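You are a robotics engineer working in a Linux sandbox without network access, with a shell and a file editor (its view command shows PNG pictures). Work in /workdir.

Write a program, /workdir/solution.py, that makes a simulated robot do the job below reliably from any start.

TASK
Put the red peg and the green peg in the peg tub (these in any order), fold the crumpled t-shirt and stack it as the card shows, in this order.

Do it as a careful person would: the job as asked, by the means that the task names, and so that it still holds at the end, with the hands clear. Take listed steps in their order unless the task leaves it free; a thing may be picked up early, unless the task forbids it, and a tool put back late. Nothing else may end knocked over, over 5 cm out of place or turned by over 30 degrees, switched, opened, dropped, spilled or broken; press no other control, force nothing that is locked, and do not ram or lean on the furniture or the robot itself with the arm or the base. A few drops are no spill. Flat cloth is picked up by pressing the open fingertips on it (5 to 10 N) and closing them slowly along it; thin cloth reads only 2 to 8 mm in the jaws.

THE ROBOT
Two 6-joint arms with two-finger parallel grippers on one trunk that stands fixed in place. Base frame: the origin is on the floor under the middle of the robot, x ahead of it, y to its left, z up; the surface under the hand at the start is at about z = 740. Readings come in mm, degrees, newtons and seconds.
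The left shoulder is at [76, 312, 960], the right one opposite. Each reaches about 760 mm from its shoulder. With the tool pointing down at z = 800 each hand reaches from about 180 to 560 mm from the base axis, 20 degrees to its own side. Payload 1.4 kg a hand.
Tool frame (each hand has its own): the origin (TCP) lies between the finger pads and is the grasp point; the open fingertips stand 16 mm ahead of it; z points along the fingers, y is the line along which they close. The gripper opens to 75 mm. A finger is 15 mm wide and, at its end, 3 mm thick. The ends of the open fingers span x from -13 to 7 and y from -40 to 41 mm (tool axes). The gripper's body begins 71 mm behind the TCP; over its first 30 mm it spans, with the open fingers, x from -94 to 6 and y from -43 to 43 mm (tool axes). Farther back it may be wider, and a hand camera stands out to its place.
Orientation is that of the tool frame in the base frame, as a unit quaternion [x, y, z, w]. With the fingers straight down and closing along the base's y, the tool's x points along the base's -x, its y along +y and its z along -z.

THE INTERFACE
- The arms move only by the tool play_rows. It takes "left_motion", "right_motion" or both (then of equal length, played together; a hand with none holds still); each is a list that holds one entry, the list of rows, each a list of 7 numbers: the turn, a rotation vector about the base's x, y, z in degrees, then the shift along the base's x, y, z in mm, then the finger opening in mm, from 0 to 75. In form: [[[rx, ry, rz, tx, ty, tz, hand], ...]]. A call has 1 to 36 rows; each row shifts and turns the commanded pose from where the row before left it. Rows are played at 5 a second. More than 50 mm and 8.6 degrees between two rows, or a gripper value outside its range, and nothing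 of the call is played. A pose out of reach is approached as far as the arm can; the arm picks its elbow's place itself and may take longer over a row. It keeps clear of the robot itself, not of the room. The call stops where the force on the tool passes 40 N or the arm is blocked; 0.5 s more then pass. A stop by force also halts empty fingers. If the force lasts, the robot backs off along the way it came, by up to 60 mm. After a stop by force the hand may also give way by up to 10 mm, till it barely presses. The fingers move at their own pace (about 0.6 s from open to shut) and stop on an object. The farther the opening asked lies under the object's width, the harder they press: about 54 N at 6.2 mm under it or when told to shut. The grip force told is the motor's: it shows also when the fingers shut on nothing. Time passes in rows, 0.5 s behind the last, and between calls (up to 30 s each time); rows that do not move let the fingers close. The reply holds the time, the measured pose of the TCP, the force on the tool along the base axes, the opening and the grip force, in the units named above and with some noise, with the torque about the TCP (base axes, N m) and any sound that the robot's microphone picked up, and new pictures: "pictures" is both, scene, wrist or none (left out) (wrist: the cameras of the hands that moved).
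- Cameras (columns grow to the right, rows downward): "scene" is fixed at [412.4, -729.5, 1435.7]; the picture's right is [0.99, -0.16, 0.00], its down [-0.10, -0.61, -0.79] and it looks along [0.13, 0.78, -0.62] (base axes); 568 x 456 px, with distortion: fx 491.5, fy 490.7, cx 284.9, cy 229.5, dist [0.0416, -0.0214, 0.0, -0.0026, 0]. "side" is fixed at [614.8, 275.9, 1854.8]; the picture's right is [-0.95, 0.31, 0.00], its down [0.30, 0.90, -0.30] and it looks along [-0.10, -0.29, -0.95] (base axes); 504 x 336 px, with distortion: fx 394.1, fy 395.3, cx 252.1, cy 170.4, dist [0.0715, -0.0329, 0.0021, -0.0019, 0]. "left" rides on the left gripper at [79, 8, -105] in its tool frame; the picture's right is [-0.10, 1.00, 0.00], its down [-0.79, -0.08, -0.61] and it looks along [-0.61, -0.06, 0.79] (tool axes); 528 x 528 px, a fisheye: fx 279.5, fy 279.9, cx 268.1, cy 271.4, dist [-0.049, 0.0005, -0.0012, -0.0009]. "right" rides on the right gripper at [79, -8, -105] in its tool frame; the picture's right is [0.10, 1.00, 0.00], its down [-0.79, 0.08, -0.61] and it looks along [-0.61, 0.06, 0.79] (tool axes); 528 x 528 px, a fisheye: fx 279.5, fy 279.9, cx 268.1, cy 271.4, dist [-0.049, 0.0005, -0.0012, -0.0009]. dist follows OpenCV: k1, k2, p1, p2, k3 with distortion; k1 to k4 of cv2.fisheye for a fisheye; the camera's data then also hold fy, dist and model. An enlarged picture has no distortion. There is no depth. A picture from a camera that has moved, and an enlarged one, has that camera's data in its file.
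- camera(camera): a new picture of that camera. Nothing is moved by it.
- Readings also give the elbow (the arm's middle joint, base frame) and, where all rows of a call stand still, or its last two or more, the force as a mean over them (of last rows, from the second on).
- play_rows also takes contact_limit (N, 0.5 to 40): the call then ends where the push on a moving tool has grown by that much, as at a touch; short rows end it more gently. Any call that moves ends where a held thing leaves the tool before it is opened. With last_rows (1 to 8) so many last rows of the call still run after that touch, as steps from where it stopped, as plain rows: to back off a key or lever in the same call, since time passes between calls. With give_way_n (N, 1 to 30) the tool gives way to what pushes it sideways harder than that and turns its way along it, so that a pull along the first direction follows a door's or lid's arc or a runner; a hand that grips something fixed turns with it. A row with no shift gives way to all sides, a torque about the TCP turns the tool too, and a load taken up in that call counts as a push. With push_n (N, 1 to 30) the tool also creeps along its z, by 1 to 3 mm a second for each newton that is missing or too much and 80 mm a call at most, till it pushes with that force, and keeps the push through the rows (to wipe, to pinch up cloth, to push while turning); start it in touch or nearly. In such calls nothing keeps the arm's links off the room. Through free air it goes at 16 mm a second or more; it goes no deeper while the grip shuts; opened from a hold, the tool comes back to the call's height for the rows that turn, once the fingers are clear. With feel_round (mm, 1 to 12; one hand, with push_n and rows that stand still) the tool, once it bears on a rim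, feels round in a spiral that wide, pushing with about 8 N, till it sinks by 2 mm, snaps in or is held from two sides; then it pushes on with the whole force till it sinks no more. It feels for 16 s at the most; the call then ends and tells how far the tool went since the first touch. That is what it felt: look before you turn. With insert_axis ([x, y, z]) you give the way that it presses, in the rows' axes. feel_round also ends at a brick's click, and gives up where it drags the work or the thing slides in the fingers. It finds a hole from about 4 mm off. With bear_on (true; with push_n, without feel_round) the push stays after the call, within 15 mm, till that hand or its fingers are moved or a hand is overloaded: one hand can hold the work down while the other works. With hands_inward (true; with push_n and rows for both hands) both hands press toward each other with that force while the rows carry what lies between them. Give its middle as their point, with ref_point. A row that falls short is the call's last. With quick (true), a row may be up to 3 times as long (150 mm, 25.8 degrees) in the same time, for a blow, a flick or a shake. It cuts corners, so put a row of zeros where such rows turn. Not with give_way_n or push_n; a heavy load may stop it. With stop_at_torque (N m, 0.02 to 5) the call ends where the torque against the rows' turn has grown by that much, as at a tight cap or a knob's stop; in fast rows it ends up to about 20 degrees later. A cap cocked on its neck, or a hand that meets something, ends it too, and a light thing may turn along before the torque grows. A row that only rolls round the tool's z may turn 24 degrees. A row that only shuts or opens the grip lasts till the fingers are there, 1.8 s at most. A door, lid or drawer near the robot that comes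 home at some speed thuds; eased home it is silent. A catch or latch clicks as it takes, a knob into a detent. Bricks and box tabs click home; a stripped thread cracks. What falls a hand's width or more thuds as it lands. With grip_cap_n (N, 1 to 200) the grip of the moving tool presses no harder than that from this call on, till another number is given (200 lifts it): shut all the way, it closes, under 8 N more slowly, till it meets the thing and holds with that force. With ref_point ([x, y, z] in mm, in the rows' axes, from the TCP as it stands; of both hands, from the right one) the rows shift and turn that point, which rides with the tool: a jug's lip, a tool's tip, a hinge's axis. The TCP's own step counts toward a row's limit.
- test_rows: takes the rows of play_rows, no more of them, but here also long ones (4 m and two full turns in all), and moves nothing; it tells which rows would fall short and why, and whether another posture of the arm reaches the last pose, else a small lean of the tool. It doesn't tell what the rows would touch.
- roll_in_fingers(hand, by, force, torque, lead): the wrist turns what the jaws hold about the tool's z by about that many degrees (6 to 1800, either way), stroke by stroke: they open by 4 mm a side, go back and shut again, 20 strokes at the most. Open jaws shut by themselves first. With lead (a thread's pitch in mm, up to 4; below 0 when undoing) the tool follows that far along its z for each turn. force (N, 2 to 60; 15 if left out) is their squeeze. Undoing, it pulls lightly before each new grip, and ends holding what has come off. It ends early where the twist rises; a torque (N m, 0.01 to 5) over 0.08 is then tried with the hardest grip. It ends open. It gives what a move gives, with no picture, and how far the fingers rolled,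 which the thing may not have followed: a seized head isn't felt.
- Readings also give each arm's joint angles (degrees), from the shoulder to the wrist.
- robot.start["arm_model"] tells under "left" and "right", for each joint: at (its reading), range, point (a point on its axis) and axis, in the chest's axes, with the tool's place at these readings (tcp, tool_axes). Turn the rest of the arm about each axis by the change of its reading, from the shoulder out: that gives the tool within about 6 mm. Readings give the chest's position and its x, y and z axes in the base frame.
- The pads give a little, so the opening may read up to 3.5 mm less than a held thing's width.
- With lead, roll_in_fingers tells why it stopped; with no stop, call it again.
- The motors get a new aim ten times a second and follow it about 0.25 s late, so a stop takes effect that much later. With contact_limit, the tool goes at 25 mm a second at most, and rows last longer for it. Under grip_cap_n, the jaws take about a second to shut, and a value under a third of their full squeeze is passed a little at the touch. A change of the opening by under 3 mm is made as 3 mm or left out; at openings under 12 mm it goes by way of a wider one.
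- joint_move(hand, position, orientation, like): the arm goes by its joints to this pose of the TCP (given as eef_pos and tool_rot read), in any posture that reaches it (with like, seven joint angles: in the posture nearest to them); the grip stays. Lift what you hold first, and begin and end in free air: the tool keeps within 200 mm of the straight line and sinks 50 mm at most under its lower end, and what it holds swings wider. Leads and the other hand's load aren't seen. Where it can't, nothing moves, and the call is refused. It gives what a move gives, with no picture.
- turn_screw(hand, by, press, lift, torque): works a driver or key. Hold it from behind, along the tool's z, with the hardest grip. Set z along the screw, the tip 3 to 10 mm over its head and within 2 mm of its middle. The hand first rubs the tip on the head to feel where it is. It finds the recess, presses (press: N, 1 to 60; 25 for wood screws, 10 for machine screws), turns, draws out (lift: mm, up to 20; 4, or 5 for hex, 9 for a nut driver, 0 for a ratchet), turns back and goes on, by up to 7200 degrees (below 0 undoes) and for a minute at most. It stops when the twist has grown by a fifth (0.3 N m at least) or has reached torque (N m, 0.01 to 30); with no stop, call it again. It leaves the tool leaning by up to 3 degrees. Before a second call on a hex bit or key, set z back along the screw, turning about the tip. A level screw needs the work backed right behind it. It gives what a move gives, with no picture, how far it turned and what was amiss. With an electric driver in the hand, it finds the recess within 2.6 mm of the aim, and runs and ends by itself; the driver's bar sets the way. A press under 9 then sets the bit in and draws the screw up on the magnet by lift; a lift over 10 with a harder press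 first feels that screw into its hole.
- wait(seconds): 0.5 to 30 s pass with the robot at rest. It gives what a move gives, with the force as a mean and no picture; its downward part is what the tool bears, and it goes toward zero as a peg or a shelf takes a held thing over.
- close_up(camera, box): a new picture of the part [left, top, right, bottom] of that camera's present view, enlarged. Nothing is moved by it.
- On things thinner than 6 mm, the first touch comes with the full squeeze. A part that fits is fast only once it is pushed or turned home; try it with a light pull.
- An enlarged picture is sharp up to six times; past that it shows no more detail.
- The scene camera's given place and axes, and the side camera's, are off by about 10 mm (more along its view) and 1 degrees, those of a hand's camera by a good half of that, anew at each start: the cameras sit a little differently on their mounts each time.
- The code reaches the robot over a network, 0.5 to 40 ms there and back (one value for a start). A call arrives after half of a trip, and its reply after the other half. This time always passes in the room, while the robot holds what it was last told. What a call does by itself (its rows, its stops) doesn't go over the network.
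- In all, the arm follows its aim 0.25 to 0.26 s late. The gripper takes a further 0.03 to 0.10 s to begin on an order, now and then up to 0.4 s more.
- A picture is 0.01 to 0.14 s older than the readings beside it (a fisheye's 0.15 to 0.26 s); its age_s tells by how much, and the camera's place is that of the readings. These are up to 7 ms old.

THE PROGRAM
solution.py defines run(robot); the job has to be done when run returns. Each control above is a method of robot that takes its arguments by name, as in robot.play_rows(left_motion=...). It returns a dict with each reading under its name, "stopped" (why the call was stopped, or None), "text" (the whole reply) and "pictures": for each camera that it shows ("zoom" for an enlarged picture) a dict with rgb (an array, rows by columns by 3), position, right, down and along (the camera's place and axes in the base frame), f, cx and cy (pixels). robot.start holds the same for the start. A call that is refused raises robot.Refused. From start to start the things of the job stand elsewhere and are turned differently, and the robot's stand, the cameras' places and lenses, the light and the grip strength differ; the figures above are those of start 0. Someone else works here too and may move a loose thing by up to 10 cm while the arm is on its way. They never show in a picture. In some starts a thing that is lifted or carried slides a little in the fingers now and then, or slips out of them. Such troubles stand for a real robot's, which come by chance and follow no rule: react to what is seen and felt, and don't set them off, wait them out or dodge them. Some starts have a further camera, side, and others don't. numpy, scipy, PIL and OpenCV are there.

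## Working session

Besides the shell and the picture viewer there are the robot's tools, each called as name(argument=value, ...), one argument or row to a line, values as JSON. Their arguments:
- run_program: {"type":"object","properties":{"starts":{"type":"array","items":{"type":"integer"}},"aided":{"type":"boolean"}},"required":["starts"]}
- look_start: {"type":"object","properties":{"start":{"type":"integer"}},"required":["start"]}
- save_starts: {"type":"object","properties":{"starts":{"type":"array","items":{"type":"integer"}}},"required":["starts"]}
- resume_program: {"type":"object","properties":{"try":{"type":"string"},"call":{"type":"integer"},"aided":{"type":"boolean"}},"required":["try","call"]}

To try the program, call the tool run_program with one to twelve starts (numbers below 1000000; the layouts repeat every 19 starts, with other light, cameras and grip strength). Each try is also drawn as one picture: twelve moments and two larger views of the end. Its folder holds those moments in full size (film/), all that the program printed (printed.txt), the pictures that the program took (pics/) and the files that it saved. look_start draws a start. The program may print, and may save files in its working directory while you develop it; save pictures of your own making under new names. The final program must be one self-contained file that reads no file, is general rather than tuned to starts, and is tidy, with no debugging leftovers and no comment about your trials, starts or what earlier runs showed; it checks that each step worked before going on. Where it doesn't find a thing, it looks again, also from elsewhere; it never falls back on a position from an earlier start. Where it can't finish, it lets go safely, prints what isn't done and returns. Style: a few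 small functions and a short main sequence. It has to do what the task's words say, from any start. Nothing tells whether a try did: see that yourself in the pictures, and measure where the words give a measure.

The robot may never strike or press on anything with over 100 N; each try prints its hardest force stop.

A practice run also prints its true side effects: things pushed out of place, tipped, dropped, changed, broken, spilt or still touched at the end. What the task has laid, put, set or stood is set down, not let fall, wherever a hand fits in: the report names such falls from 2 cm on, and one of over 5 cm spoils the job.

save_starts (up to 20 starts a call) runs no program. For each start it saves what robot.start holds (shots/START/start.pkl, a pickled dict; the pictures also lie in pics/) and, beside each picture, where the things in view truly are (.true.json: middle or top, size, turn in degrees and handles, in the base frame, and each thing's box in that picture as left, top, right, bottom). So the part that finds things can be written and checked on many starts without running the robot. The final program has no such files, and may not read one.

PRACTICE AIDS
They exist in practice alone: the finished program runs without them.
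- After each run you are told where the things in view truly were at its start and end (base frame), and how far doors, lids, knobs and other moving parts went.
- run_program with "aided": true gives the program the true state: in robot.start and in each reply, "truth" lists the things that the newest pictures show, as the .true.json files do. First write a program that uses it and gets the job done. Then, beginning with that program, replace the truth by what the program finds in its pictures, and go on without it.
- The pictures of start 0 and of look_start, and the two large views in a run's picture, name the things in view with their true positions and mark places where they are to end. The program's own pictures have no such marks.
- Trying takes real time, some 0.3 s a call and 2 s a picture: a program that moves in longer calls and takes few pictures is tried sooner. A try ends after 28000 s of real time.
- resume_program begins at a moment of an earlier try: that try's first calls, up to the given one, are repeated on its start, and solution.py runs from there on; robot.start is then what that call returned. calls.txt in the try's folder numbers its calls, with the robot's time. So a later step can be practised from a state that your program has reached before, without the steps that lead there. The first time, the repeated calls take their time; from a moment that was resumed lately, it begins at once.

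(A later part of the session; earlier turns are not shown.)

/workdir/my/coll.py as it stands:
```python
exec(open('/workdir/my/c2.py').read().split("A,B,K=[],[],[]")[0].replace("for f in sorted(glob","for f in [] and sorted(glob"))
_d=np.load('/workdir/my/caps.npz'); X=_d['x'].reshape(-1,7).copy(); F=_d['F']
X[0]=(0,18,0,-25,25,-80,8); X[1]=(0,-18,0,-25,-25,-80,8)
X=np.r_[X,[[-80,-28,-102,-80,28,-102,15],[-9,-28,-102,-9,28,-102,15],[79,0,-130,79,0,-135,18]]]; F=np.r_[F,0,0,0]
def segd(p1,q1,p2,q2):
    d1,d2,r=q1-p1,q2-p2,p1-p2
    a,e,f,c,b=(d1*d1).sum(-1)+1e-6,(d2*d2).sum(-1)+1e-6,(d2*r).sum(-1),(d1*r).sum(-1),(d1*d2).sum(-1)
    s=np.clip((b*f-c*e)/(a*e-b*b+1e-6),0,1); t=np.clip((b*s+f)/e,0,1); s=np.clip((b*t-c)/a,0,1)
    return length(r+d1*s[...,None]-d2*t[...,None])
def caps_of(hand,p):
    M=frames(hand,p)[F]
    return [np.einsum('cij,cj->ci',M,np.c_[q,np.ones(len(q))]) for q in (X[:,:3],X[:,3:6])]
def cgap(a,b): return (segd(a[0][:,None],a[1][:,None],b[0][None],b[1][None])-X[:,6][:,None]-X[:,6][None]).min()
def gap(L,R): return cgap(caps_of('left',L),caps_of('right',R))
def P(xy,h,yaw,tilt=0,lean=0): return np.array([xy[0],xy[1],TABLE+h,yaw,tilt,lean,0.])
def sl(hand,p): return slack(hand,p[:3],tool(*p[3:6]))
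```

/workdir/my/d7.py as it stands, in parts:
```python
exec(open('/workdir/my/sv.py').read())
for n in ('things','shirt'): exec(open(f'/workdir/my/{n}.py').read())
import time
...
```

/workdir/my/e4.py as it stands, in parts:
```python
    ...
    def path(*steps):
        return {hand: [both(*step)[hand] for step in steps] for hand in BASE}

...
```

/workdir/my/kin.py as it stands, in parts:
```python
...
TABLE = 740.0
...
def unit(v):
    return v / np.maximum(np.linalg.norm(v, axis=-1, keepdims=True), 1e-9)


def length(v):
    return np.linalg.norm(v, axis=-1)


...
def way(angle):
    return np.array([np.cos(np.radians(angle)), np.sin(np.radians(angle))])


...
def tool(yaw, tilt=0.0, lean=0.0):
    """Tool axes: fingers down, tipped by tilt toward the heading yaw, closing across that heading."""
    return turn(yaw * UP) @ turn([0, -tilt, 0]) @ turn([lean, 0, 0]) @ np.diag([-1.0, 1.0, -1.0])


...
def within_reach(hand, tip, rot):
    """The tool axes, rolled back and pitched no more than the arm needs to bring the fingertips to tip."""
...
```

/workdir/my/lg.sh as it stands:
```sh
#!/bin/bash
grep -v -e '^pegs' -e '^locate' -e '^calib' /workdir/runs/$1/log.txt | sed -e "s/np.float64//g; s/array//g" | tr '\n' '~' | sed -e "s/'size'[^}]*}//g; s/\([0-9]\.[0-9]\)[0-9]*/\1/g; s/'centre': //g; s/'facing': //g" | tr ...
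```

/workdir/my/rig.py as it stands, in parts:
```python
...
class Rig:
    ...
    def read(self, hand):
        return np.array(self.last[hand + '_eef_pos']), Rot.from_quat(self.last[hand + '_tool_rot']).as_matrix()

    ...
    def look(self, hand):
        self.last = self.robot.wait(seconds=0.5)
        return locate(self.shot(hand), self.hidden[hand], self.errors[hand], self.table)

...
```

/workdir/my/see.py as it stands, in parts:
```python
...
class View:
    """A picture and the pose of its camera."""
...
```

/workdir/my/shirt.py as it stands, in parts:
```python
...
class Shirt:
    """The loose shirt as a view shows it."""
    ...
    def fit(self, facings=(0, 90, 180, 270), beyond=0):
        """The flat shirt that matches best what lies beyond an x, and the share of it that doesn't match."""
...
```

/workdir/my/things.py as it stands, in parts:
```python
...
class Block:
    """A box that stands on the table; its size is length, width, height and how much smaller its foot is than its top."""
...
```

View /workdir/my/a.png

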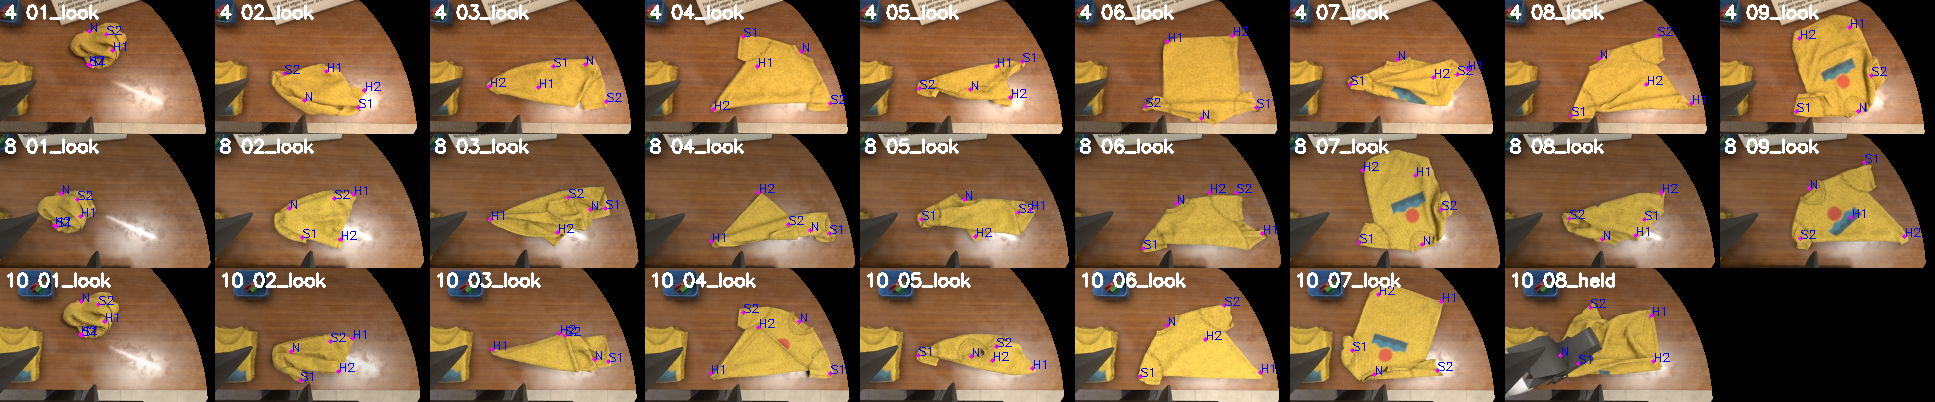

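```bash
cd /workdir; for s in 4 10; do echo == $s; my/lg.sh 028_start$s 170 | sed -n '/^## 3 /,$p' | grep -v '^  \[' ; done; my/lg.sh 028_start4 250 | sed -n '/^## 3 /,/^## 4/p'
```

```text
== 4
## 3 look t=124.2 open 0.5 top 775.0 [[331, -318, 742], [337, -112, 751], [421, -380, 741], [273, -602, 745], [429, -514, 742]]
fit -6 0.8 down None True 0 None
can every row is in reach
can every row is in reach
tips [ 346. -100.] [ 258. -602.]
pinch {'left': ([ 344.7, -108.9,  740. ,    4.8,    0. ,    0. ,   34. ]), 'right': ([ 262.9, -594.4,  740. ,  -35.4,    0. ,    0. ,   34. ])}
stretch 477 2 [-2.  3. -3.] [-4.  3. -4.]
stretch 502 6 [-1. -1. -1.] [-5.  5. -7.]
## 4 look t=143.8 open 0.6 top 770.0 [[418, -334, 742], [240, -149, 747], [546, -274, 741], [263, -642, 745], [481, -519, 745]]
fit -95 0.6 down None False 1 None
can left hand would fall short: row 4, 5, 6 (row 4: the arm would meet the other arm; short by 23.0 mm and 2.0 degrees; another posture of the arm reaches the last pose)
can left hand would fall short: row 4, 5, 6 (row 4: the arm would meet the other arm; short by 21.0 mm and 2.0 degrees; another posture of the arm reaches the last pose)
can left hand would fall short: row 3, 4, 5, 6 (row 3: the arm would meet the other arm; short by 13.0 mm and 3.0 degrees; another posture of the arm reaches the last pos
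can left hand would fall short: row 4, 5, 6 (row 4: the arm would meet the other arm; short by 31.0 mm and 1.0 degrees; another posture of the arm reaches the last pose)
can left hand would fall short: row 3, 4, 5, 6 (row 3: the arm would meet the other arm; short by 16.0 mm and 3.0 degrees; another posture of the arm reaches the last pos
tips None None
can every row is in reach
pinch {'right': ([ 252.5, -630.1,  740. ,  -39.8,    0. ,    0. ,   64. ])}
## 5 look t=164.5 open 0.3 top 793.0 [[419, -433, 756], [289, -492, 742], [440, -542, 757], [325, -111, 752], [322, -327, 773]]
fit 0 1.5 down None True 0 None
can every row is in reach
can every row is in reach
tips [ 314. -100.] [ 438. -552.]
pinch {'left': ([ 318.1, -108. ,  740. ,   22.3,    0. ,    0. ,   34. ]), 'right': ([ 434.2, -543.9,  740. ,   16.9,    0. ,    0. ,   34. ])}
stretch 436 1 [ 2. -3.  3.] [ 6. -4.  6.]
stretch 461 3 [-2.  1. -2.] [-5.  4. -8.]
stretch 486 5 [ 2. -2.  0.] [-4.  5. -7.]
stretch 511 11 [-2.  1. -2.] [-3.  6. -5.]
## 6 look t=186.1 open 0.7 top 775.0 [[524, -250, 748], [549, -522, 742], [249, -625, 761], [253, -157, 767], [199, -392, 742]]
fit -179 0.2 down None False 1 None
can left hand would fall short: row 4, 5 (row 4: the arm would meet the other arm; short by 36.0 mm and 3.0 degrees; another posture of the arm reaches the last pose)
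can left hand would fall short: row 4, 5, 6 (row 4: the arm would meet the other arm; short by 53.0 mm and 6.0 degrees; another posture of the arm reaches the last pose)
can left hand would fall short: row 4, 5, 6 (row 4: the arm would meet the other arm; short by 38.0 mm and 2.0 degrees; another posture of the arm reaches the last pose)
can left hand would fall short: row 4, 5, 6 (row 4: the arm would meet the other arm; short by 61.0 mm and 6.0 degrees; another posture of the arm reaches the last pose)
tips None None
can every row is in reach
pinch {'right': ([ 247.2, -627.6,  740. ,  -20.3,    0. ,    0. ,   34. ])}
## 7 look t=206.0 open 0.4 top 781.0 [[405, -607, 742], [375, -462, 757], [342, -114, 771], [387, -564, 741], [447, -314, 744]]
fit 0 1.1 down None True 0 None
can every row is in reach
can every row is in reach
tips [ 358. -102.] [ 398. -614.]
pinch {'left': ([ 356.2, -110.8,  740. ,  -14.2,    5. ,    0. ,   34. ]), 'right': ([ 396.2, -605.2,  740. ,    7.8,    0. ,    0. ,   34. ])}
stretch 481 3 [ 5. -7.  6.] [-5.  4. -7.]
stretch 506 7 [ 1. -2.  1.] [-3.  4. -6.]
## 8 look t=224.7 open 0.6 top 771.0 [[265, -644, 756], [344, -456, 741], [214, -141, 743], [549, -501, 747], [451, -259, 743]]
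fit 108 0.5 down None False 1 None
can every row is in reach
can every row is in reach
tips [ 206. -138.] [ 490. -292.]
pinch {'left': ([ 211.3, -145.3,  740. ,   28.8,  -20. ,    0. ,   34. ]), 'right': ([ 482.4, -296.8,  740. ,  -49.6,    0. ,    0. ,   34. ])}
stretch 296 4 [ 4. -6.  5.] [ 3. -2.  3.]
stretch 321 7 [-2.  2. -3.] [ 4. -2.  6.]
stretch 346 14 [ 2. -2.  2.] [-1.  3. -3.]
stretch 371 24 [ 1. -3.  2.] [-2.  4. -3.]
## 9 look t=248.4 open 0.8 top 776.0 [[583, -403, 741], [539, -193, 743], [231, -184, 758], [382, -497, 741], [231, -444, 743]]
can left hand would fall short: row 8 (row 8: the arm would meet the other arm; short by 26.0 mm and 3.0 degrees; another posture of the arm reaches the last pose)
right hand
fit -158 0.1 up None False 2 None
can left hand would fall short: row 5, 6, 7 (row 5: the arm would meet the other arm; short by 47.0 mm and 5.0 degrees; another posture of the arm reaches the last pose)
can left hand would fall short: row 5, 6 (row 5: the arm would meet the other arm; short by 33.0 mm and 3.0 degrees; another posture of the arm reaches the last pose)
can left hand would fall short: row 5, 6 (row 5: the arm would meet the other arm; short by 38.0 mm and 4.0 degrees; another posture of the arm reaches the last pose)
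can left hand would fall short: row 5, 6 (row 5: the arm would meet the other arm; short by 46.0 mm and 5.0 degrees; another posture of the arm reaches the last pose)
can left hand would fall short: row 5, 6, 7 (row 5: the arm would meet the other arm; short by 72.0 mm and 7.0 degrees; another posture of the arm reaches the last pose)
can left hand would fall short: row 5, 6, 7 (row 5: the arm would meet the other arm; short by 90.0 mm and 9.0 degrees; another posture of the arm reaches the last pose)
can every row is in reach
can every row is in reach
tips [ 494. -164.] [ 638. -338.]
pinch {'left': ([ 495.4, -172.9,  740. ,  -27.4,   40. ,    0. ,   34. ]), 'right': ([ 629.1, -339.2,  740. ,  -53.9,   25. ,    0. ,   34. ])}
stretch 245 9 [ 8. -8.  6.] [ 2. -1.  3.]
stretch 270 18 [ 0. -0. -1.] [3. 1. 6.]
== 10
## 3 look t=120.7 open 0.3 top 777.0 [[358, -124, 747], [425, -406, 759], [306, -612, 741], [416, -430, 741], [314, -554, 746]]
fit -1 1.3 down None True 0 None
can every row is in reach
can every row is in reach
tips [ 352. -116.] [ 292. -620.]
pinch {'left': ([ 349.6, -124.7,  740. ,  -15.7,   10. ,    0. ,   34. ]), 'right': ([ 297.4, -612.8,  740. ,  -42.8,    0. ,    0. ,   34. ])}
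stretch 476 0 [ 5. -6.  6.] [-5.  4. -6.]
stretch 501 2 [ 2. -4.  3.] [-6.  5. -9.]
## 4 look t=141.4 open 0.6 top 760.0 [[256, -137, 749], [450, -336, 752], [257, -639, 748], [510, -275, 741], [476, -512, 742]]
fit -37 0.4 down None False 1 None
can left hand would fall short: row 4, 5, 6 (row 4: the arm would meet the other arm; short by 50.0 mm and 4.0 degrees; another posture of the arm reaches the last pose)
can left hand would fall short: row 4, 5, 6 (row 4: the arm would meet the other arm; short by 48.0 mm and 5.0 degrees; another posture of the arm reaches the last pose)
can left hand would fall short: row 4, 5, 6 (row 4: the arm would meet the other arm; short by 53.0 mm and 3.0 degrees; another posture of the arm reaches the last pose)
can left hand would fall short: row 4, 5, 6 (row 4: the arm would meet the other arm; short by 74.0 mm and 8.0 degrees; another posture of the arm reaches the last pose)
can left hand would fall short: row 3, 4, 5, 6 (row 3: the arm would meet the other arm; short by 40.0 mm and 8.0 degrees; no clear posture reaches the last pose from her
can left hand would fall short: row 3, 4, 5, 6 (row 3: the arm would meet the other arm; short by 35.0 mm and 7.0 degrees; another posture of the arm reaches the last pos
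tips None None
can every row is in reach
pinch {'right': ([ 258.8, -637.9,  740. ,  -29.5,    0. ,    0. ,   64. ])}
## 5 look t=162.7 open 0.3 top 790.0 [[276, -587, 743], [309, -419, 742], [331, -106, 755], [369, -436, 741], [328, -328, 757]]
fit -2 1.2 down None True 0 None
can every row is in reach
can every row is in reach
tips [316. -98.] [ 264. -598.]
pinch {'left': ([ 320.3, -105.9,  740. ,   22.7,    0. ,    0. ,   34. ]), 'right': ([ 268. , -589.9,  740. ,  -34.3,    0. ,    0. ,   34. ])}
stretch 472 3 [-5.  6. -8.] [ 1. -1.  1.]
stretch 497 6 [-0. -0. -1.] [-3.  5. -6.]
stretch 522 10 [-4.  3. -6.] [-5.  6. -9.]
## 6 look t=184.1 open 0.7 top 766.0 [[261, -641, 746], [397, -409, 742], [244, -135, 752], [540, -487, 741], [458, -248, 742]]
fit 39 0.4 down None False 1 None
can left hand would fall short: row 4, 5 (row 4: the arm would meet the other arm; short by 34.0 mm and 4.0 degrees; another posture of the arm reaches the last pose)
can left hand would fall short: row 4, 5, 6 (row 4: the arm would meet the other arm; short by 42.0 mm and 5.0 degrees; another posture of the arm reaches the last pose)
can left hand would fall short: row 4, 5, 6 (row 4: the arm would meet the other arm; short by 34.0 mm and 2.0 degrees; another posture of the arm reaches the last pose)
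can left hand would fall short: row 5, 6, 7 (row 5: the arm would meet the other arm; short by 68.0 mm and 6.0 degrees; another posture of the arm reaches the last pose)
can left hand would fall short: row 4, 5 (row 4: the arm would meet the other arm; short by 38.0 mm and 4.0 degrees; another posture of the arm reaches the last pose)
can left hand would fall short: row 4, 5, 6 (row 4: the arm would meet the other arm; short by 64.0 mm and 2.0 degrees; another posture of the arm reaches the last pose)
can left hand would fall short: row 5, 6 (row 5: the arm would meet the other arm; short by 61.0 mm and 6.0 degrees; another posture of the arm reaches the last pose)
can left hand would fall short: row 4, 5, 6 (row 4: the arm would meet the other arm; short by 20.0 mm and 1.0 degrees; another posture of the arm reaches the last pose)
can left hand would fall short: row 4, 5, 6 (row 4: the arm would meet the other arm; short by 38.0 mm and 4.0 degrees; another posture of the arm reaches the last pose)
can left hand would fall short: row 5, 6, 7 (row 5: the arm would meet the other arm; short by 38.0 mm and 4.0 degrees; another posture of the arm reaches the last pose)
can every row is in reach
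can every row is in reach
tips [ 434. -202.] [ 542. -506.]
pinch {'left': ([ 427.4, -208.1,  740. ,  -54.1,   35. ,    0. ,   34. ]), 'right': ([ 535.1, -500.2,  740. ,   57.1,    0. ,    0. ,   34. ])}
stretch 296 2 [ 6. -7.  5.] [-3.  1. -6.]
stretch 321 5 [-2.  3. -4.] [ -6.   3. -10.]
stretch 346 8 [-2.  2. -4.] [ 6. -1.  9.]
stretch 371 18 [ 1. -2.  0.] [-3.  4. -6.]
## 7 look t=205.9 open 0.8 top 774.0 [[557, -497, 747], [588, -232, 742], [352, -122, 748], [268, -479, 752], [253, -217, 757]]
can every row is in reach
fit 162 0.1 up (([326., -72.]), ([ 628., -238.]), None) False 2 None
pinch {'left': ([326.7, -80. , 740. ,   5.1,   0. ,   0. ,  28. ]), 'right': ([ 620.6, -241.2,  740. ,  -44. ,   25. ,    0. ,   28. ])}
stretch 313 2 [-6.  7. -8.] [ 2. -2.  2.]
stretch 338 1 [-1.  0. -1.] [-1.  1. -0.]
stretch 363 8 [-2.  1. -3.] [0. 2. 1.]
stretch 388 19 [-3.  2. -6.] [-6.  7. -8.]
## 8 held t=232.2 open 0.6 top 785.0 [[500, -478, 742], [304, -483, 751], [297, -170, 753], [534, -222, 741], [333, -94, 742]]
held [ 377.  -516.6] 105.2 0.4 ((-0.2), (114.6)) [-42.9 370.2]
## 3 look t=124.2 open 0.5 top 775.0 [[331, -318, 742], [337, -112, 751], [421, -380, 741], [273, -602, 745], [429, -514, 742]]
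fit -6 0.8 down None True 0 None
can every row is in reach
can every row is in reach
tips [ 346. -100.] [ 258. -602.]
pinch {'left': ([ 344.7, -108.9,  740. ,    4.8,    0. ,    0. ,   34. ]), 'right': ([ 262.9, -594.4,  740. ,  -35.4,    0. ,    0. ,   34. ])}
  [126.5|540] l [ 350 -104  869] e[ 4  5 -1  0  0  0] F[-7  9 -1] w34.0 f0 r [ 265 -591  871] e[2 3 1 0 0 0] F[-3  6 -2] w34.0 f0
  [128.3|544] l [ 347 -110  748] e[ 1 -1  6  0  0  0] F[-2  3  2] w34.0 f0 r [ 264 -596  744] e[ 1 -2  2  0  0  0] F[ 2 -2  3] w34.0 f0
  [130.1|564] l [ 347 -113  747] e[ 2 -4 10 -1  0  0] F[-3  6  3] w2.0 f53 r [ 264 -595  744] e[ 1 -1 10  0  0  0] F[ 3 -4  4] w2.0 f53
  [131.1|579] l [ 345 -112  805] e[-1 -3 -3  0  0  0] F[ 6 -7  0] w2.0 f52 r [ 262 -591  801] e[-1  3 -3  0  0  0] F[0 1 0] w2.0 f53
  [134.1|616] l [ 420 -147 1180] e[  0  -2 -10   1   1   0] F[-2  3 -3] w2.0 f53 r [ 419 -622 1184] e[ 0  0 -6  1  1  0] F[-4  3 -4] w2.0 f53
stretch 477 2 [-2.  3. -3.] [-4.  3. -4.]
  [134.8|628] l [ 420 -147 1181] e[ 0 -2 -9  1  1  0] F[-1 -1 -1] w2.0 f53 r [ 421 -643 1187] e[ 2  4 -2  1  0  0] F[-5  5 -7] w2.0 f53
stretch 502 6 [-1. -1. -1.] [-5.  5. -7.]
  [139.2|684] l [ 256 -150  767] e[ 6 -4  7 -1  0  0] F[ 1 -3  0] w2.0 f53 r [ 254 -636  759] e[ 4  0 -1  0  0  0] F[ 3 -2  1] w2.0 f54
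  [140.9|699] l [ 254 -145  865] e[ 4  0 -5  0  0  0] F[ 2 -4  0] w40.0 f0 r [ 250 -632  867] e[ 0  4 -4  0  0  0] F[ 3 -3  0] w40.0 f0
  [142.8|701] l [239 299 956] e[ 4  4 -4  1  0  0] F[ 1 -1 -1] w74.8 f0 r [ 299 -215 1086] e[-1  0 -4  0  0  0] F[-1 -2 -3] w75.2 f0
## 4 look t=143.8 open 0.6 top 770.0 [[418, -334, 742], [240, -149, 747], [546, -274, 741], [263, -642, 745], [481, -519, 745]]
```

```bash
cd /workdir; H=3 G="(170,-720),(640,0)" python3 my/show.py 3.2 8 'runs/028_start0/k0[2-9]*' 'runs/028_start3/k0[2-9]*' 'runs/028_start7/k0[2-9]*' 'runs/028_start12/k0[2-9]*' 'runs/028_start[1256]/k0[2-9]*' 'runs/028_start16/k0[2-9]*'
```

```text
(no output)
```

View /workdir/my/a.png

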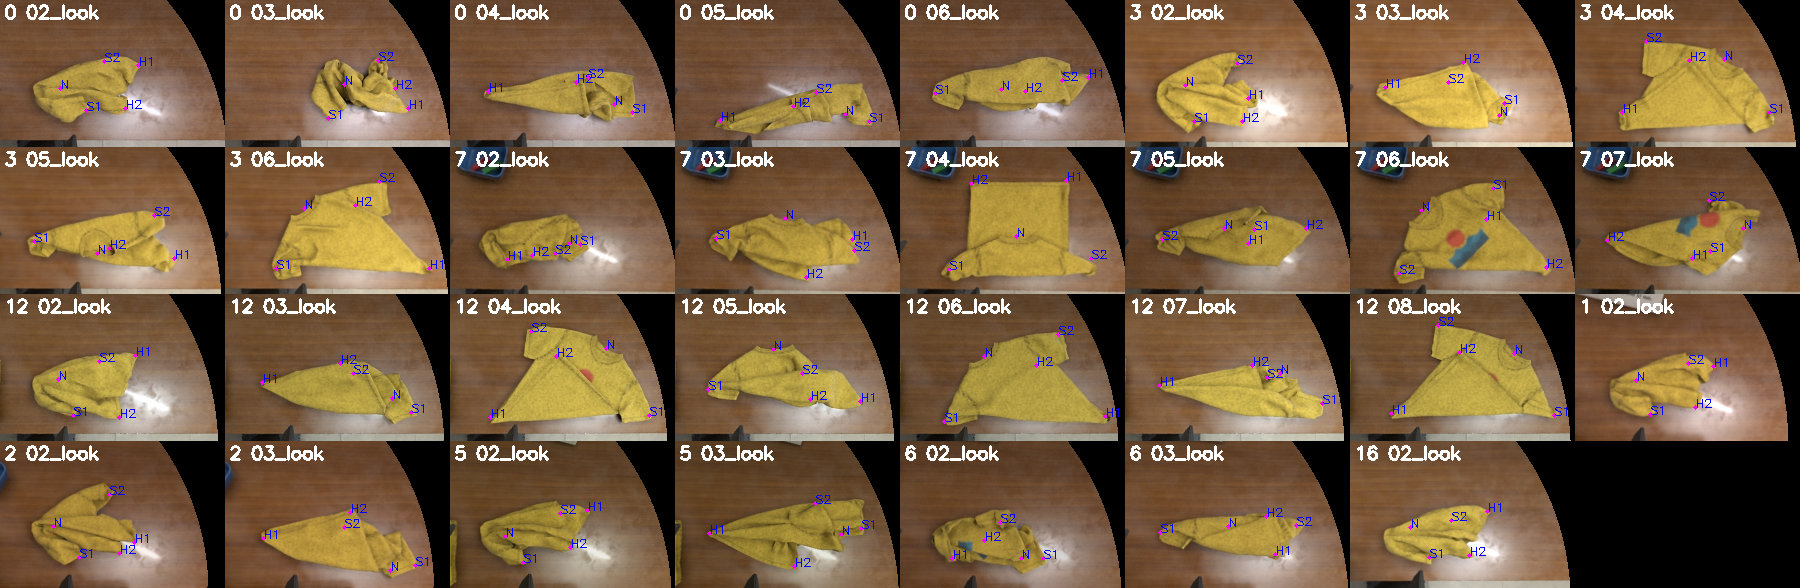

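```bash
cd /workdir; cat > my/ld.py <<'E'
import sys,glob,pickle,re
log=lambda *a:None
exec(''.join(open(f'/workdir/my/{n}.py').read() for n in ('kin','see','things','shirt')))
sys.path.insert(0,'/workdir/my'); import cam
np.set_printoptions(suppress=True,linewidth=200,precision=2)
def view_of(d):
    v=View.__new__(View); vars(v).update(d); return v
def load(f):
    d=pickle.load(open(f,'rb')); v=view_of(d['view']); blocks=[Block(b['centre'],b['facing'],b['size']) for b in d.get('blocks',[])]
    return d,v,blocks
def name(f): return f.split('start')[1].replace('/k',' ')[:-4]
E
cat > /tmp/t.py <<'E'
exec(open('/workdir/my/ld.py').read())
rows=[]
for f in sorted(glob.glob('/workdir/runs/028_*/k*look.pkl')):
    d,v,b=load(f); s=Shirt(v,b); c=np.array(d['truth']['own_corners'])[:,:2]
    l,r=s.places[s.places[:,1].argmax()],s.places[s.places[:,1].argmin()]
    flat,mis=s.fit()
    k=length(c-l).argmin(); kr=length(c-r).argmin()
    t=(s.places-l)@unit(r-l)
    rows.append((d['truth']['lies_open']>0.55, 'HHSS'[k] if length(c-l).min()<35 else '-','HHSS'[kr] if length(c-r).min()<35 else '-',name(f),round(length(l-r)),len(s.places)*4//100,round(t.mean()/length(l-r),2),[(t<q).sum()*4//100 for q in (40,60,90)],[(t>t.max()-q).sum()*4//100 for q in (40,60,90)],round(mis,2),round(flat.facing)))
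for r in sorted(rows):
    if r[4]>380: print(*r)
E
python3 /tmp/t.py; python3 - <<'E'
import glob,re,collections
c=collections.Counter()
for f in glob.glob('/workdir/runs/028_*/log.txt'):
    L=open(f).read().split('\n')
    for i,l in enumerate(L):
        if l.startswith('pinch {\''):
            for h,o in re.findall(r"'(\w+)': array\(\[.*?(\d+)\. *\]\)",l):
                w=re.search(r' %s \[.*?w([\d.]+)'%h[0],L[i+3]); c[h,o,float(w.group(1))>.7]+=1
                if float(w.group(1))<=.7: print(f[14:26],h,L[i+3][:160])
print(sorted(c.items()))
E
grep -n "def take" -A16 my/e4.py my/lib.py | head -60
```

```text
False - H 4 02_look 393 589 0.51 [np.int64(34), np.int64(55), np.int64(90)] [np.int64(29), np.int64(53), np.int64(95)] 1.02 -180
False - S 3 03_look 435 597 0.52 [np.int64(21), np.int64(37), np.int64(67)] [np.int64(24), np.int64(43), np.int64(82)] 0.96 -5
False H - 7 07_look 505 651 0.53 [np.int64(17), np.int64(32), np.int64(60)] [np.int64(14), np.int64(29), np.int64(69)] 1.25 132
False H S 0 04_look 485 517 0.59 [np.int64(14), np.int64(24), np.int64(39)] [np.int64(44), np.int64(72), np.int64(118)] 1.4 -1
False H S 0 05_look 504 442 0.57 [np.int64(12), np.int64(21), np.int64(38)] [np.int64(38), np.int64(64), np.int64(101)] 1.0 -27
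False H S 10 03_look 508 546 0.59 [np.int64(10), np.int64(18), np.int64(33)] [np.int64(34), np.int64(62), np.int64(108)] 1.33 -1
False H S 12 03_look 509 604 0.53 [np.int64(11), np.int64(22), np.int64(45)] [np.int64(19), np.int64(41), np.int64(84)] 1.02 -6
False H S 12 07_look 529 564 0.54 [np.int64(12), np.int64(22), np.int64(39)] [np.int64(24), np.int64(39), np.int64(64)] 1.12 -8
False H S 2 03_look 505 635 0.52 [np.int64(17), np.int64(32), np.int64(59)] [np.int64(22), np.int64(44), np.int64(87)] 0.85 -10
False H S 4 03_look 509 766 0.55 [np.int64(20), np.int64(37), np.int64(67)] [np.int64(33), np.int64(65), np.int64(125)] 0.86 -6
False H S 5 03_look 504 674 0.55 [np.int64(12), np.int64(23), np.int64(48)] [np.int64(45), np.int64(68), np.int64(112)] 1.21 143
False H S 8 03_look 513 724 0.55 [np.int64(15), np.int64(28), np.int64(54)] [np.int64(41), np.int64(68), np.int64(112)] 1.08 -43
False H S 8 04_look 522 604 0.52 [np.int64(12), np.int64(23), np.int64(47)] [np.int64(35), np.int64(60), np.int64(96)] 1.11 0
False S - 7 03_look 485 647 0.52 [np.int64(22), np.int64(38), np.int64(71)] [np.int64(24), np.int64(48), np.int64(92)] 0.94 -4
False S H 0 06_look 510 587 0.52 [np.int64(23), np.int64(41), np.int64(72)] [np.int64(15), np.int64(30), np.int64(70)] 1.32 4
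False S H 10 05_look 505 561 0.52 [np.int64(22), np.int64(38), np.int64(66)] [np.int64(16), np.int64(31), np.int64(66)] 1.21 -2
False S H 12 05_look 497 624 0.48 [np.int64(29), np.int64(50), np.int64(88)] [np.int64(16), np.int64(33), np.int64(67)] 1.18 -5
False S H 3 05_look 479 571 0.54 [np.int64(23), np.int64(39), np.int64(65)] [np.int64(20), np.int64(40), np.int64(87)] 1.23 -2
False S H 4 07_look 514 638 0.54 [np.int64(18), np.int64(31), np.int64(52)] [np.int64(16), np.int64(36), np.int64(79)] 1.17 0
False S H 7 05_look 498 610 0.53 [np.int64(23), np.int64(38), np.int64(66)] [np.int64(17), np.int64(34), np.int64(69)] 1.11 2
False S H 8 05_look 504 615 0.52 [np.int64(25), np.int64(42), np.int64(69)] [np.int64(20), np.int64(41), np.int64(83)] 1.18 0
False S H 8 06_look 531 819 0.51 [np.int64(24), np.int64(42), np.int64(76)] [np.int64(16), np.int64(29), np.int64(59)] 0.74 127
False S H 8 08_look 444 623 0.51 [np.int64(31), np.int64(51), np.int64(85)] [np.int64(25), np.int64(47), np.int64(87)] 1.12 5
False S S 4 05_look 469 499 0.53 [np.int64(20), np.int64(35), np.int64(57)] [np.int64(12), np.int64(23), np.int64(49)] 1.55 0
False S S 6 03_look 466 463 0.53 [np.int64(20), np.int64(35), np.int64(61)] [np.int64(16), np.int64(31), np.int64(68)] 1.66 5
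True - - 4 09_look 409 1267 0.48 [np.int64(60), np.int64(101), np.int64(182)] [np.int64(47), np.int64(92), np.int64(171)] 0.18 -158
True - H 10 07_look 496 1294 0.48 [np.int64(56), np.int64(96), np.int64(159)] [np.int64(14), np.int64(33), np.int64(78)] 0.16 162
True - H 8 09_look 492 1064 0.44 [np.int64(62), np.int64(108), np.int64(180)] [np.int64(20), np.int64(37), np.int64(69)] 0.4 43
True H S 10 04_look 518 1032 0.53 [np.int64(14), np.int64(28), np.int64(58)] [np.int64(35), np.int64(67), np.int64(126)] 0.44 -37
True H S 12 04_look 519 1043 0.52 [np.int64(14), np.int64(28), np.int64(58)] [np.int64(30), np.int64(59), np.int64(118)] 0.51 -103
True H S 12 08_look 536 965 0.51 [np.int64(15), np.int64(26), np.int64(51)] [np.int64(14), np.int64(31), np.int64(75)] 0.61 47
True H S 3 04_look 500 977 0.48 [np.int64(26), np.int64(44), np.int64(99)] [np.int64(29), np.int64(56), np.int64(105)] 0.53 -31
True H S 4 04_look 509 1000 0.53 [np.int64(14), np.int64(29), np.int64(58)] [np.int64(34), np.int64(67), np.int64(129)] 0.61 -95
True S - 7 04_look 498 1078 0.5 [np.int64(18), np.int64(33), np.int64(62)] [np.int64(17), np.int64(28), np.int64(59)] 0.41 179
True S - 8 07_look 416 1270 0.56 [np.int64(22), np.int64(43), np.int64(78)] [np.int64(51), np.int64(109), np.int64(214)] 0.19 -162
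True S H 10 06_look 524 1077 0.47 [np.int64(40), np.int64(74), np.int64(140)] [np.int64(15), np.int64(28), np.int64(56)] 0.4 39
True S H 12 06_look 528 973 0.47 [np.int64(29), np.int64(56), np.int64(107)] [np.int64(15), np.int64(27), np.int64(51)] 0.5 39
True S H 3 06_look 512 951 0.46 [np.int64(41), np.int64(78), np.int64(138)] [np.int64(14), np.int64(25), np.int64(50)] 0.54 40
True S H 4 08_look 521 1013 0.48 [np.int64(25), np.int64(50), np.int64(102)] [np.int64(11), np.int64(23), np.int64(50)] 0.53 108
True S H 7 06_look 504 958 0.47 [np.int64(34), np.int64(68), np.int64(128)] [np.int64(20), np.int64(37), np.int64(69)] 0.61 -43
True S S 4 06_look 492 1184 0.51 [np.int64(10), np.int64(21), np.int64(50)] [np.int64(18), np.int64(34), np.int64(68)] 0.27 -179
028_start7/l right   [203.0|1132] l [ 342 -110  750] e[-2 -3 10 -1  0  0] F[-2  3  2] w2.0 f51 r [ 427 -592  745] e[ 0 -5  9 -1  0  0] F[-2  0  3] w0.0 f38
028_start1/l right   [124.0|399] r [ 409 -443  744] e[ 0 -1  9  0  0  0] F[0 0 5] w0.0 f40
028_start5/l right   [122.7|538] l [ 343 -121  749] e[ 2 -5 11 -1  0  0] F[ 3 -3  4] w1.6 f58 r [ 442 -599  747] e[-1  1  9  0  1  0] F[ 9 -5  3] w0.0 f40
028_start3/l left   [192.6|1004] l [ 415 -227  762] e[ 4 -9 11 -2 -1  0] F[ 1 -1  1] w0.0 f41 r [ 514 -512  744] e[-1  0  9  0  0  0] F[-11   5   2] w2.0 f54
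028_start16/ right   [107.7|336] r [ 409 -442  743] e[1 0 9 0 0 0] F[1 0 4] w0.0 f42
028_start0/l right   [189.1|961] l [ 330 -118  745] e[ 2 -5  8  0  0  0] F[-5  7  3] w2.5 f55 r [ 394 -603  747] e[ 0 -1 10  0  0  0] F[0 0 4] w0.0 f41
028_start12/ right   [229.0|1124] r [ 252 -663  744] e[-1 -1  9  0  0  0] F[1 0 4] w0.0 f44
028_start6/l left   [156.3|603] l [ 332 -124  752] e[ 3 -5 11 -2  0  0] F[ 1 -2  1] w0.0 f43 r [ 374 -572  746] e[ 1 -4 10  0  0  0] F[-1 -1  3] w1.4 f57
028_start2/l right   [131.6|544] l [ 340 -132  749] e[ 1 -5 11 -1  0  0] F[ 3 -4  4] w2.8 f52 r [ 241 -606  745] e[ 0  1 11  1  0  0] F[0 1 5] w0.0 f40
[(('left', '28', True), 1), (('left', '34', False), 2), (('left', '34', True), 25), (('right', '28', True), 1), (('right', '34', False), 7), (('right', '34', True), 36), (('right', '64', True), 21)]
my/lib.py:86:def take(rig, spots, opening=40, bite=32):
my/lib.py-87-    """spots: for each hand (edge point, heading into the cloth)."""
my/lib.py-88-    full = {}
my/lib.py-89-    for hand, (edge, inward, *given) in spots.items():
my/lib.py-90-        xy = edge + (bite - opening / 2) * way(inward)
my/lib.py-91-        full[hand] = (xy, *(given or stance(hand, xy, inward)[1:]))
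my/lib.py-92-    pinch(rig, full, opening)
my/lib.py-93-
my/lib.py-94-
my/lib.py-95-def carry(rig, steps, speed=220):
my/lib.py-96-    """steps: (left xy, left height, right xy, right height); the tools turn with the line between the hands."""
my/lib.py-97-    first = {hand: rig.aim[hand].copy() for hand in BASE}
my/lib.py-98-    side = heading(first['left'][:2] - first['right'][:2])
my/lib.py-99-    paths = {hand: [] for hand in BASE}
my/lib.py-100-    for l, hl, r, hr in steps:
my/lib.py-101-        turned = wrap(heading(np.subtract(l, r)) - side)
my/lib.py-102-        for hand, xy, h in (('left', l, hl), ('right', r, hr)):
```

```bash
cd /workdir; cat > my/st1.py <<'E'
C={}; exec(open("/workdir/my/coll.py").read(),C); globals().update({k:C[k] for k in 'P gap sl way np itertools tool slack within_reach Rot TABLE'.split()})
def fixed(hand,p):
    R=within_reach(hand,p[:3],tool(*p[3:6])); y,t,l=Rot.from_matrix(R@tool(0)).as_euler('ZYX',degrees=True); return np.r_[p[:3],y,-t,l,0]
def rate(L,R):
    L2,R2=fixed('left',L),fixed('right',R)
    return round(sl('left',L2)),round(sl('right',R2)),round(gap(L2,R2))
if __name__=='__main__':
  G=165
  print('pick')
  for c in ((355,-70),(335,-50),(375,-90)):
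    res=[]
    for ly,lt,ll,ry,rt,rl in itertools.product((-60,-45,-30,-15),(0,10,20,30),(0,-12),(30,45,60),(10,20,30),(0,12,-12)):
        L,R=P((c[0]+G/2,c[1]),0,ly,lt,ll),P((c[0]-G/2,c[1]),0,ry,rt,rl)
        if min(sl('left',L),sl('right',R))>=3: res.append((round(gap(L,R)),ly,lt,ll,ry,rt,rl))
    print(c,sorted(res,key=lambda r:-min(r[0],35)+(abs(r[2])+abs(r[3])+abs(r[5])+abs(r[6]))/4)[:6])
  print('carry')
  for yc in (-120,-175):
    res=[]
    for ly,lt,ry,rt in itertools.product((20,30,45,55),(0,-10,-20),(105,120,130),(0,12,24)):
        r=np.array([rate(P((x,yc+G/2),h,ly,lt),P((x,yc-G/2),h,ry,rt)) for x,h in ((425,440),(225,205),(340,115),(425,30))])
        res.append((tuple(r.min(0).tolist()),ly,lt,ry,rt,r[:,2].tolist()))
    for r in sorted(res,key=lambda r:-r[0][2])[:30:3]: print(yc,r)
E
python3 my/st1.py
```

```text
pick
(355, -70) [(43, -60, 20, 0, 45, 10, -12), (47, -60, 20, 0, 60, 10, -12), (35, -60, 20, -12, 45, 10, 0), (37, -60, 20, -12, 60, 10, 0), (45, -30, 10, -12, 45, 20, 0), (39, -30, 10, -12, 60, 20, 0)]
(335, -50) [(38, -60, 10, 0, 45, 10, 0), (41, -60, 10, 0, 60, 10, 0), (47, -60, 10, 0, 60, 20, 0), (38, -45, 10, 0, 60, 20, 0), (56, -60, 10, -12, 45, 10, 0), (59, -60, 10, -12, 60, 10, 0)]
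(375, -90) [(35, -60, 20, 0, 60, 10, -12), (53, -60, 20, 0, 45, 30, 0), (44, -60, 20, 0, 60, 30, 0), (47, -45, 20, 0, 45, 30, 0), (39, -45, 20, 0, 60, 30, 0), (40, -30, 20, 0, 45, 30, 0)]
carry
-120 ((3, 3, 91), 20, -20, 105, 24, [134, 91, 91, 102])
-120 ((2, 3, 86), 30, -20, 105, 24, [135, 86, 86, 97])
-120 ((2, 2, 81), 30, -20, 130, 24, [131, 81, 81, 94])
-120 ((3, 3, 77), 55, -20, 105, 24, [138, 77, 77, 77])
-120 ((3, 2, 76), 45, -20, 120, 24, [133, 76, 76, 76])
-120 ((3, 2, 72), 55, -20, 120, 24, [134, 72, 72, 72])
-120 ((3, 2, 69), 55, -20, 130, 24, [134, 70, 69, 70])
-120 ((2, 2, 67), 30, 0, 120, 24, [129, 67, 75, 75])
-120 ((2, 2, 64), 30, 0, 130, 24, [129, 64, 73, 71])
-120 ((2, 2, 62), 30, -20, 120, 12, [130, 62, 62, 74])
-175 ((2, 3, 94), 20, -20, 105, 24, [135, 94, 99, 111])
-175 ((3, 3, 86), 30, -20, 105, 24, [136, 86, 88, 113])
-175 ((3, 2, 83), 30, -20, 130, 24, [134, 83, 83, 102])
-175 ((3, 2, 78), 45, -20, 120, 24, [135, 78, 79, 90])
-175 ((2, 3, 76), 30, -10, 105, 24, [135, 76, 76, 95])
-175 ((2, 2, 74), 30, -10, 130, 24, [133, 74, 74, 88])
-175 ((2, 2, 70), 20, -20, 120, 12, [125, 70, 78, 88])
-175 ((2, 3, 66), 30, 0, 105, 24, [134, 66, 72, 83])
-175 ((2, 3, 63), 45, -10, 105, 24, [137, 63, 63, 70])
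-175 ((3, 3, 61), 30, -20, 105, 12, [127, 61, 63, 86])
```

```bash
cd /workdir; cat > my/st2.py <<'E'
exec(open('/workdir/my/st1.py').read().split("if __name__")[0])
def along(steps,n=6):
    out=[]
    for (a,b),(c,d) in zip(steps,steps[1:]):
        out.append(np.min([rate(a+(c-a)*s,b+(d-b)*s) for s in np.arange(n+1)/n],0).tolist())
    return out
def pair(c,h,t,G,l,r): return P(c+G/2*way(t),h,*l),P(c-G/2*way(t),h,*r)
if __name__=='__main__':
  G=165
  for c in ((355,-70),(335,-50),(375,-90)):
   for yc in (-120,-175):
    c=np.array(c)
    st=[(P(c+(G/2,150),150,-45,20),P(c+(-G/2,-110),150,45,30)),pair(c,130,0,G,(-45,20),(45,30)),pair(c,0,0,G,(-45,20),(45,30)),pair(c,70,0,G,(-45,20),(45,30)),pair(c+(0,-20),280,35,G,(-12,10),(75,32,-10)),pair(np.array([380,yc]),440,70,G,(22,0),(105,25)),
        pair(np.array([425,yc]),450,90,G,(40,-10),(120,20)),pair(np.array([225,yc]),205,90,G,(40,-10),(120,20)),pair(np.array([425,yc]),30,90,G,(40,-10),(120,20))]
    print(c,yc,along(st))
E
python3 my/st2.py; cat > /tmp/t.py <<'E'
exec(open('/workdir/my/st2.py').read().split("if __name__")[0])
G=172
print('pick')
for c in ((250,-120),(250,-175),(230,-175),(280,-150)):
    res=[]
    for ly,lt,ry,rt in itertools.product((30,45,55),(0,-10,-20),(105,120,130),(0,12,24)):
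        L,R=pair(np.array(c),0,90,G,(ly,lt),(ry,rt))
        if min(sl('left',L),sl('right',R))>=3: res.append((round(gap(L,R)),ly,lt,ry,rt))
    print(c,res[::2])
print('pile')
for c in ((175,123),(178,70),(180,207),(184,263),(232,155),(232,64),(230,381),(165,123)):
    for h,yaws in (('left',(30,45,60,75)),('right',(90,105,120,135))):
        p=np.array(c)+(0,G/2 if h=='left' else -G/2)
        ok=[(abs(t)+abs(l),y,t,l) for y in yaws for t in range(-50,41,10) for l in range(-40,41,10) if sl(h,P(p,58,y,t,l))>=2]
        print(c,h,[min([o for o in ok if o[1]==y],default=(0,y))[1:] for y in yaws])
E
python3 /tmp/t.py
```

```text
[355 -70] -120 [[11, 5, 51], [11, 3, 51], [20, 3, 51], [2, 3, 51], [2, 2, 89], [2, 2, 128], [2, 2, 62], [8, 7, 62]]
[355 -70] -175 [[11, 5, 51], [11, 3, 51], [20, 3, 51], [2, 3, 51], [2, 2, 90], [2, 2, 129], [2, 2, 62], [2, 4, 60]]
[335 -50] -120 [[25, 5, 55], [25, 2, 13], [34, 2, 15], [3, 2, 15], [2, 2, 87], [2, 2, 128], [2, 2, 62], [8, 7, 62]]
[335 -50] -175 [[25, 5, 55], [25, 2, 13], [34, 2, 15], [3, 2, 15], [2, 2, 87], [2, 2, 129], [2, 2, 62], [2, 4, 60]]
[375 -90] -120 [[2, 13, 43], [2, 10, 43], [6, 10, 47], [2, 13, 47], [2, 2, 91], [2, 2, 128], [2, 2, 62], [8, 7, 62]]
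[375 -90] -175 [[2, 13, 43], [2, 10, 43], [6, 10, 47], [2, 13, 47], [2, 2, 92], [2, 2, 129], [2, 2, 62], [2, 4, 60]]Traceback (most recent call last):
  File "/tmp/t.py", line 1, in <module>
    exec(open('/workdir/my/st2.py').read().split("if __name__")[0])
    ~~~~^^^^^^^^^^^^^^^^^^^^^^^^^^^^^^^^^^^^^^^^^^^^^^^^^^^^^^^^^^^
  File "<string>", line 1
    exec(open('/workdir/my/st1.py').read().split("
                                                 ^
SyntaxError: unterminated string literal (detected at line 1)
```

```bash
cd /workdir; sed -i 's/^exec(open(.\/workdir\/my\/st1.py.).read().*/import sys; sys.path.insert(0,"\/workdir\/my"); from st1 import */' my/st2.py; cat > /tmp/t0.py <<'E'
import sys; sys.path.insert(0,'/workdir/my'); from st2 import *
G=165;res=[]
for ly,lt,ll,ry,rt,rl in itertools.product((-60,-45,-30),(15,25),(0,-12),(45,60),(12,20,26),(0,-12,-20)):
    r=np.array([rate(*pair(np.array(c),0,0,G,(ly,lt,ll),(ry,rt,rl))) for c in ((355,-70),(335,-50),(375,-90),(335,-90),(320,-70))])
    res.append((r[:,2].min(),r.min(0)[:2].tolist(),ly,lt,ll,ry,rt,rl))
for r in sorted(res,reverse=True)[:60:4]: print(r)
E
python3 /tmp/t0.py; sed -i '1s/.*/import sys; sys.path.insert(0,"\/workdir\/my"); from st2 import */' /tmp/t.py; python3 /tmp/t.py
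```

```text
(np.int64(65), [3, 2], -60, 15, -12, 60, 26, 0)
(np.int64(62), [3, 2], -60, 15, -12, 60, 20, -12)
(np.int64(56), [11, 2], -60, 25, -12, 60, 12, -12)
(np.int64(53), [11, 2], -60, 25, -12, 60, 26, -20)
(np.int64(51), [2, 2], -45, 15, -12, 60, 20, 0)
(np.int64(43), [3, 2], -60, 15, -12, 45, 12, -20)
(np.int64(40), [5, 2], -30, 15, -12, 60, 26, 0)
(np.int64(38), [3, 2], -60, 15, -12, 45, 26, -12)
(np.int64(35), [20, 2], -45, 25, -12, 60, 20, -12)
(np.int64(35), [2, 2], -60, 15, 0, 60, 20, -12)
(np.int64(33), [21, 2], -60, 25, 0, 60, 26, -12)
(np.int64(33), [2, 2], -45, 15, -12, 60, 26, -12)
(np.int64(32), [2, 2], -60, 15, 0, 60, 12, -20)
(np.int64(30), [2, 2], -60, 15, 0, 60, 26, -20)
(np.int64(29), [2, 2], -45, 15, -12, 60, 12, -20)
pick
(250, -120) [(38, 30, -10, 105, 0), (83, 30, -10, 105, 24), (53, 30, -20, 105, 0), (93, 30, -20, 105, 24), (4, 45, 0, 105, 0), (58, 45, 0, 105, 24), (28, 45, -10, 105, 0), (70, 45, -10, 105, 24), (49, 45, -20, 105, 0), (87, 45, -20, 105, 24), (2, 55, 0, 105, 0), (46, 55, 0, 105, 24), (24, 55, -10, 105, 0), (63, 55, -10, 105, 24), (44, 55, -20, 105, 0), (84, 55, -20, 105, 24)]
(250, -175) [(34, 30, -10, 105, 0), (83, 30, -10, 105, 24), (68, 30, -20, 105, 12), (5, 45, 0, 105, 0), (58, 45, 0, 105, 24), (43, 45, -10, 105, 12), (49, 45, -20, 105, 0), (87, 45, -20, 105, 24), (37, 55, -10, 105, 12), (48, 55, -20, 105, 0), (84, 55, -20, 105, 24)]
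(230, -175) []
(280, -150) [(3, 30, 0, 105, 0), (78, 30, 0, 105, 24), (46, 30, 0, 120, 12), (38, 30, -10, 105, 0), (83, 30, -10, 105, 24), (62, 30, -10, 120, 12), (53, 30, -20, 105, 0), (93, 30, -20, 105, 24), (69, 30, -20, 120, 12), (8, 45, 0, 105, 0), (58, 45, 0, 105, 24), (36, 45, 0, 120, 12), (28, 45, -10, 105, 0), (70, 45, -10, 105, 24), (49, 45, -10, 120, 12), (49, 45, -20, 105, 0), (87, 45, -20, 105, 24), (62, 45, -20, 120, 12), (2, 55, 0, 105, 0), (46, 55, 0, 105, 24), (27, 55, 0, 120, 12), (24, 55, -10, 105, 0), (63, 55, -10, 105, 24), (41, 55, -10, 120, 12), (48, 55, -20, 105, 0), (84, 55, -20, 105, 24), (58, 55, -20, 120, 12)]
pile
(175, 123) left [(30, -30, 0), (45, -40, 0), (60, 0, 30), (75, 0, 30)]
(175, 123) right [(90, 0, 30), (105, 20, 20), (120, 20, 20), (135, 30, 0)]
(178, 70) left [(30, -20, 0), (45, -20, 10), (60, 0, 30), (75, 0, 30)]
(178, 70) right [(90, 0, 30), (105, 0, 40), (120, 20, 20), (135, 30, 0)]
(180, 207) left [(30, -20, 0), (45, -30, 0), (60, -10, 20), (75, 0, 30)]
(180, 207) right [(90, 10, 30), (105, 20, 20), (120, 20, 20), (135, 20, 10)]
(184, 263) left [(30, -20, 0), (45, -30, 0), (60, -10, 20), (75, -10, 20)]
(184, 263) right [(90, 20, 30), (105, 20, 20), (120, 20, 10), (135, 20, 10)]
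(232, 155) left [(30, -10, 0), (45, -10, 0), (60, 0, 0), (75, 0, 0)]
(232, 155) right [(90, 0, 0), (105, 0, 10), (120, 10, 20), (135, 20, 10)]
(232, 64) left [(30, -10, 0), (45, -10, 0), (60, 0, 0), (75, 0, 0)]
(232, 64) right [(90, 0, 0), (105, 0, 10), (120, 0, 30), (135, 20, 10)]
(230, 381) left [(30, -10, 0), (45, -10, 0), (60, 0, 0), (75, 0, 0)]
(230, 381) right [(90, 40, 0), (105, 40, 0), (120,), (135,)]
(165, 123) left [(30, -30, 0), (45, -30, 10), (60, -10, 30), (75, -10, 30)]
(165, 123) right [(90, 0, 40), (105, 20, 30), (120, 20, 20), (135, 30, 10)]
```

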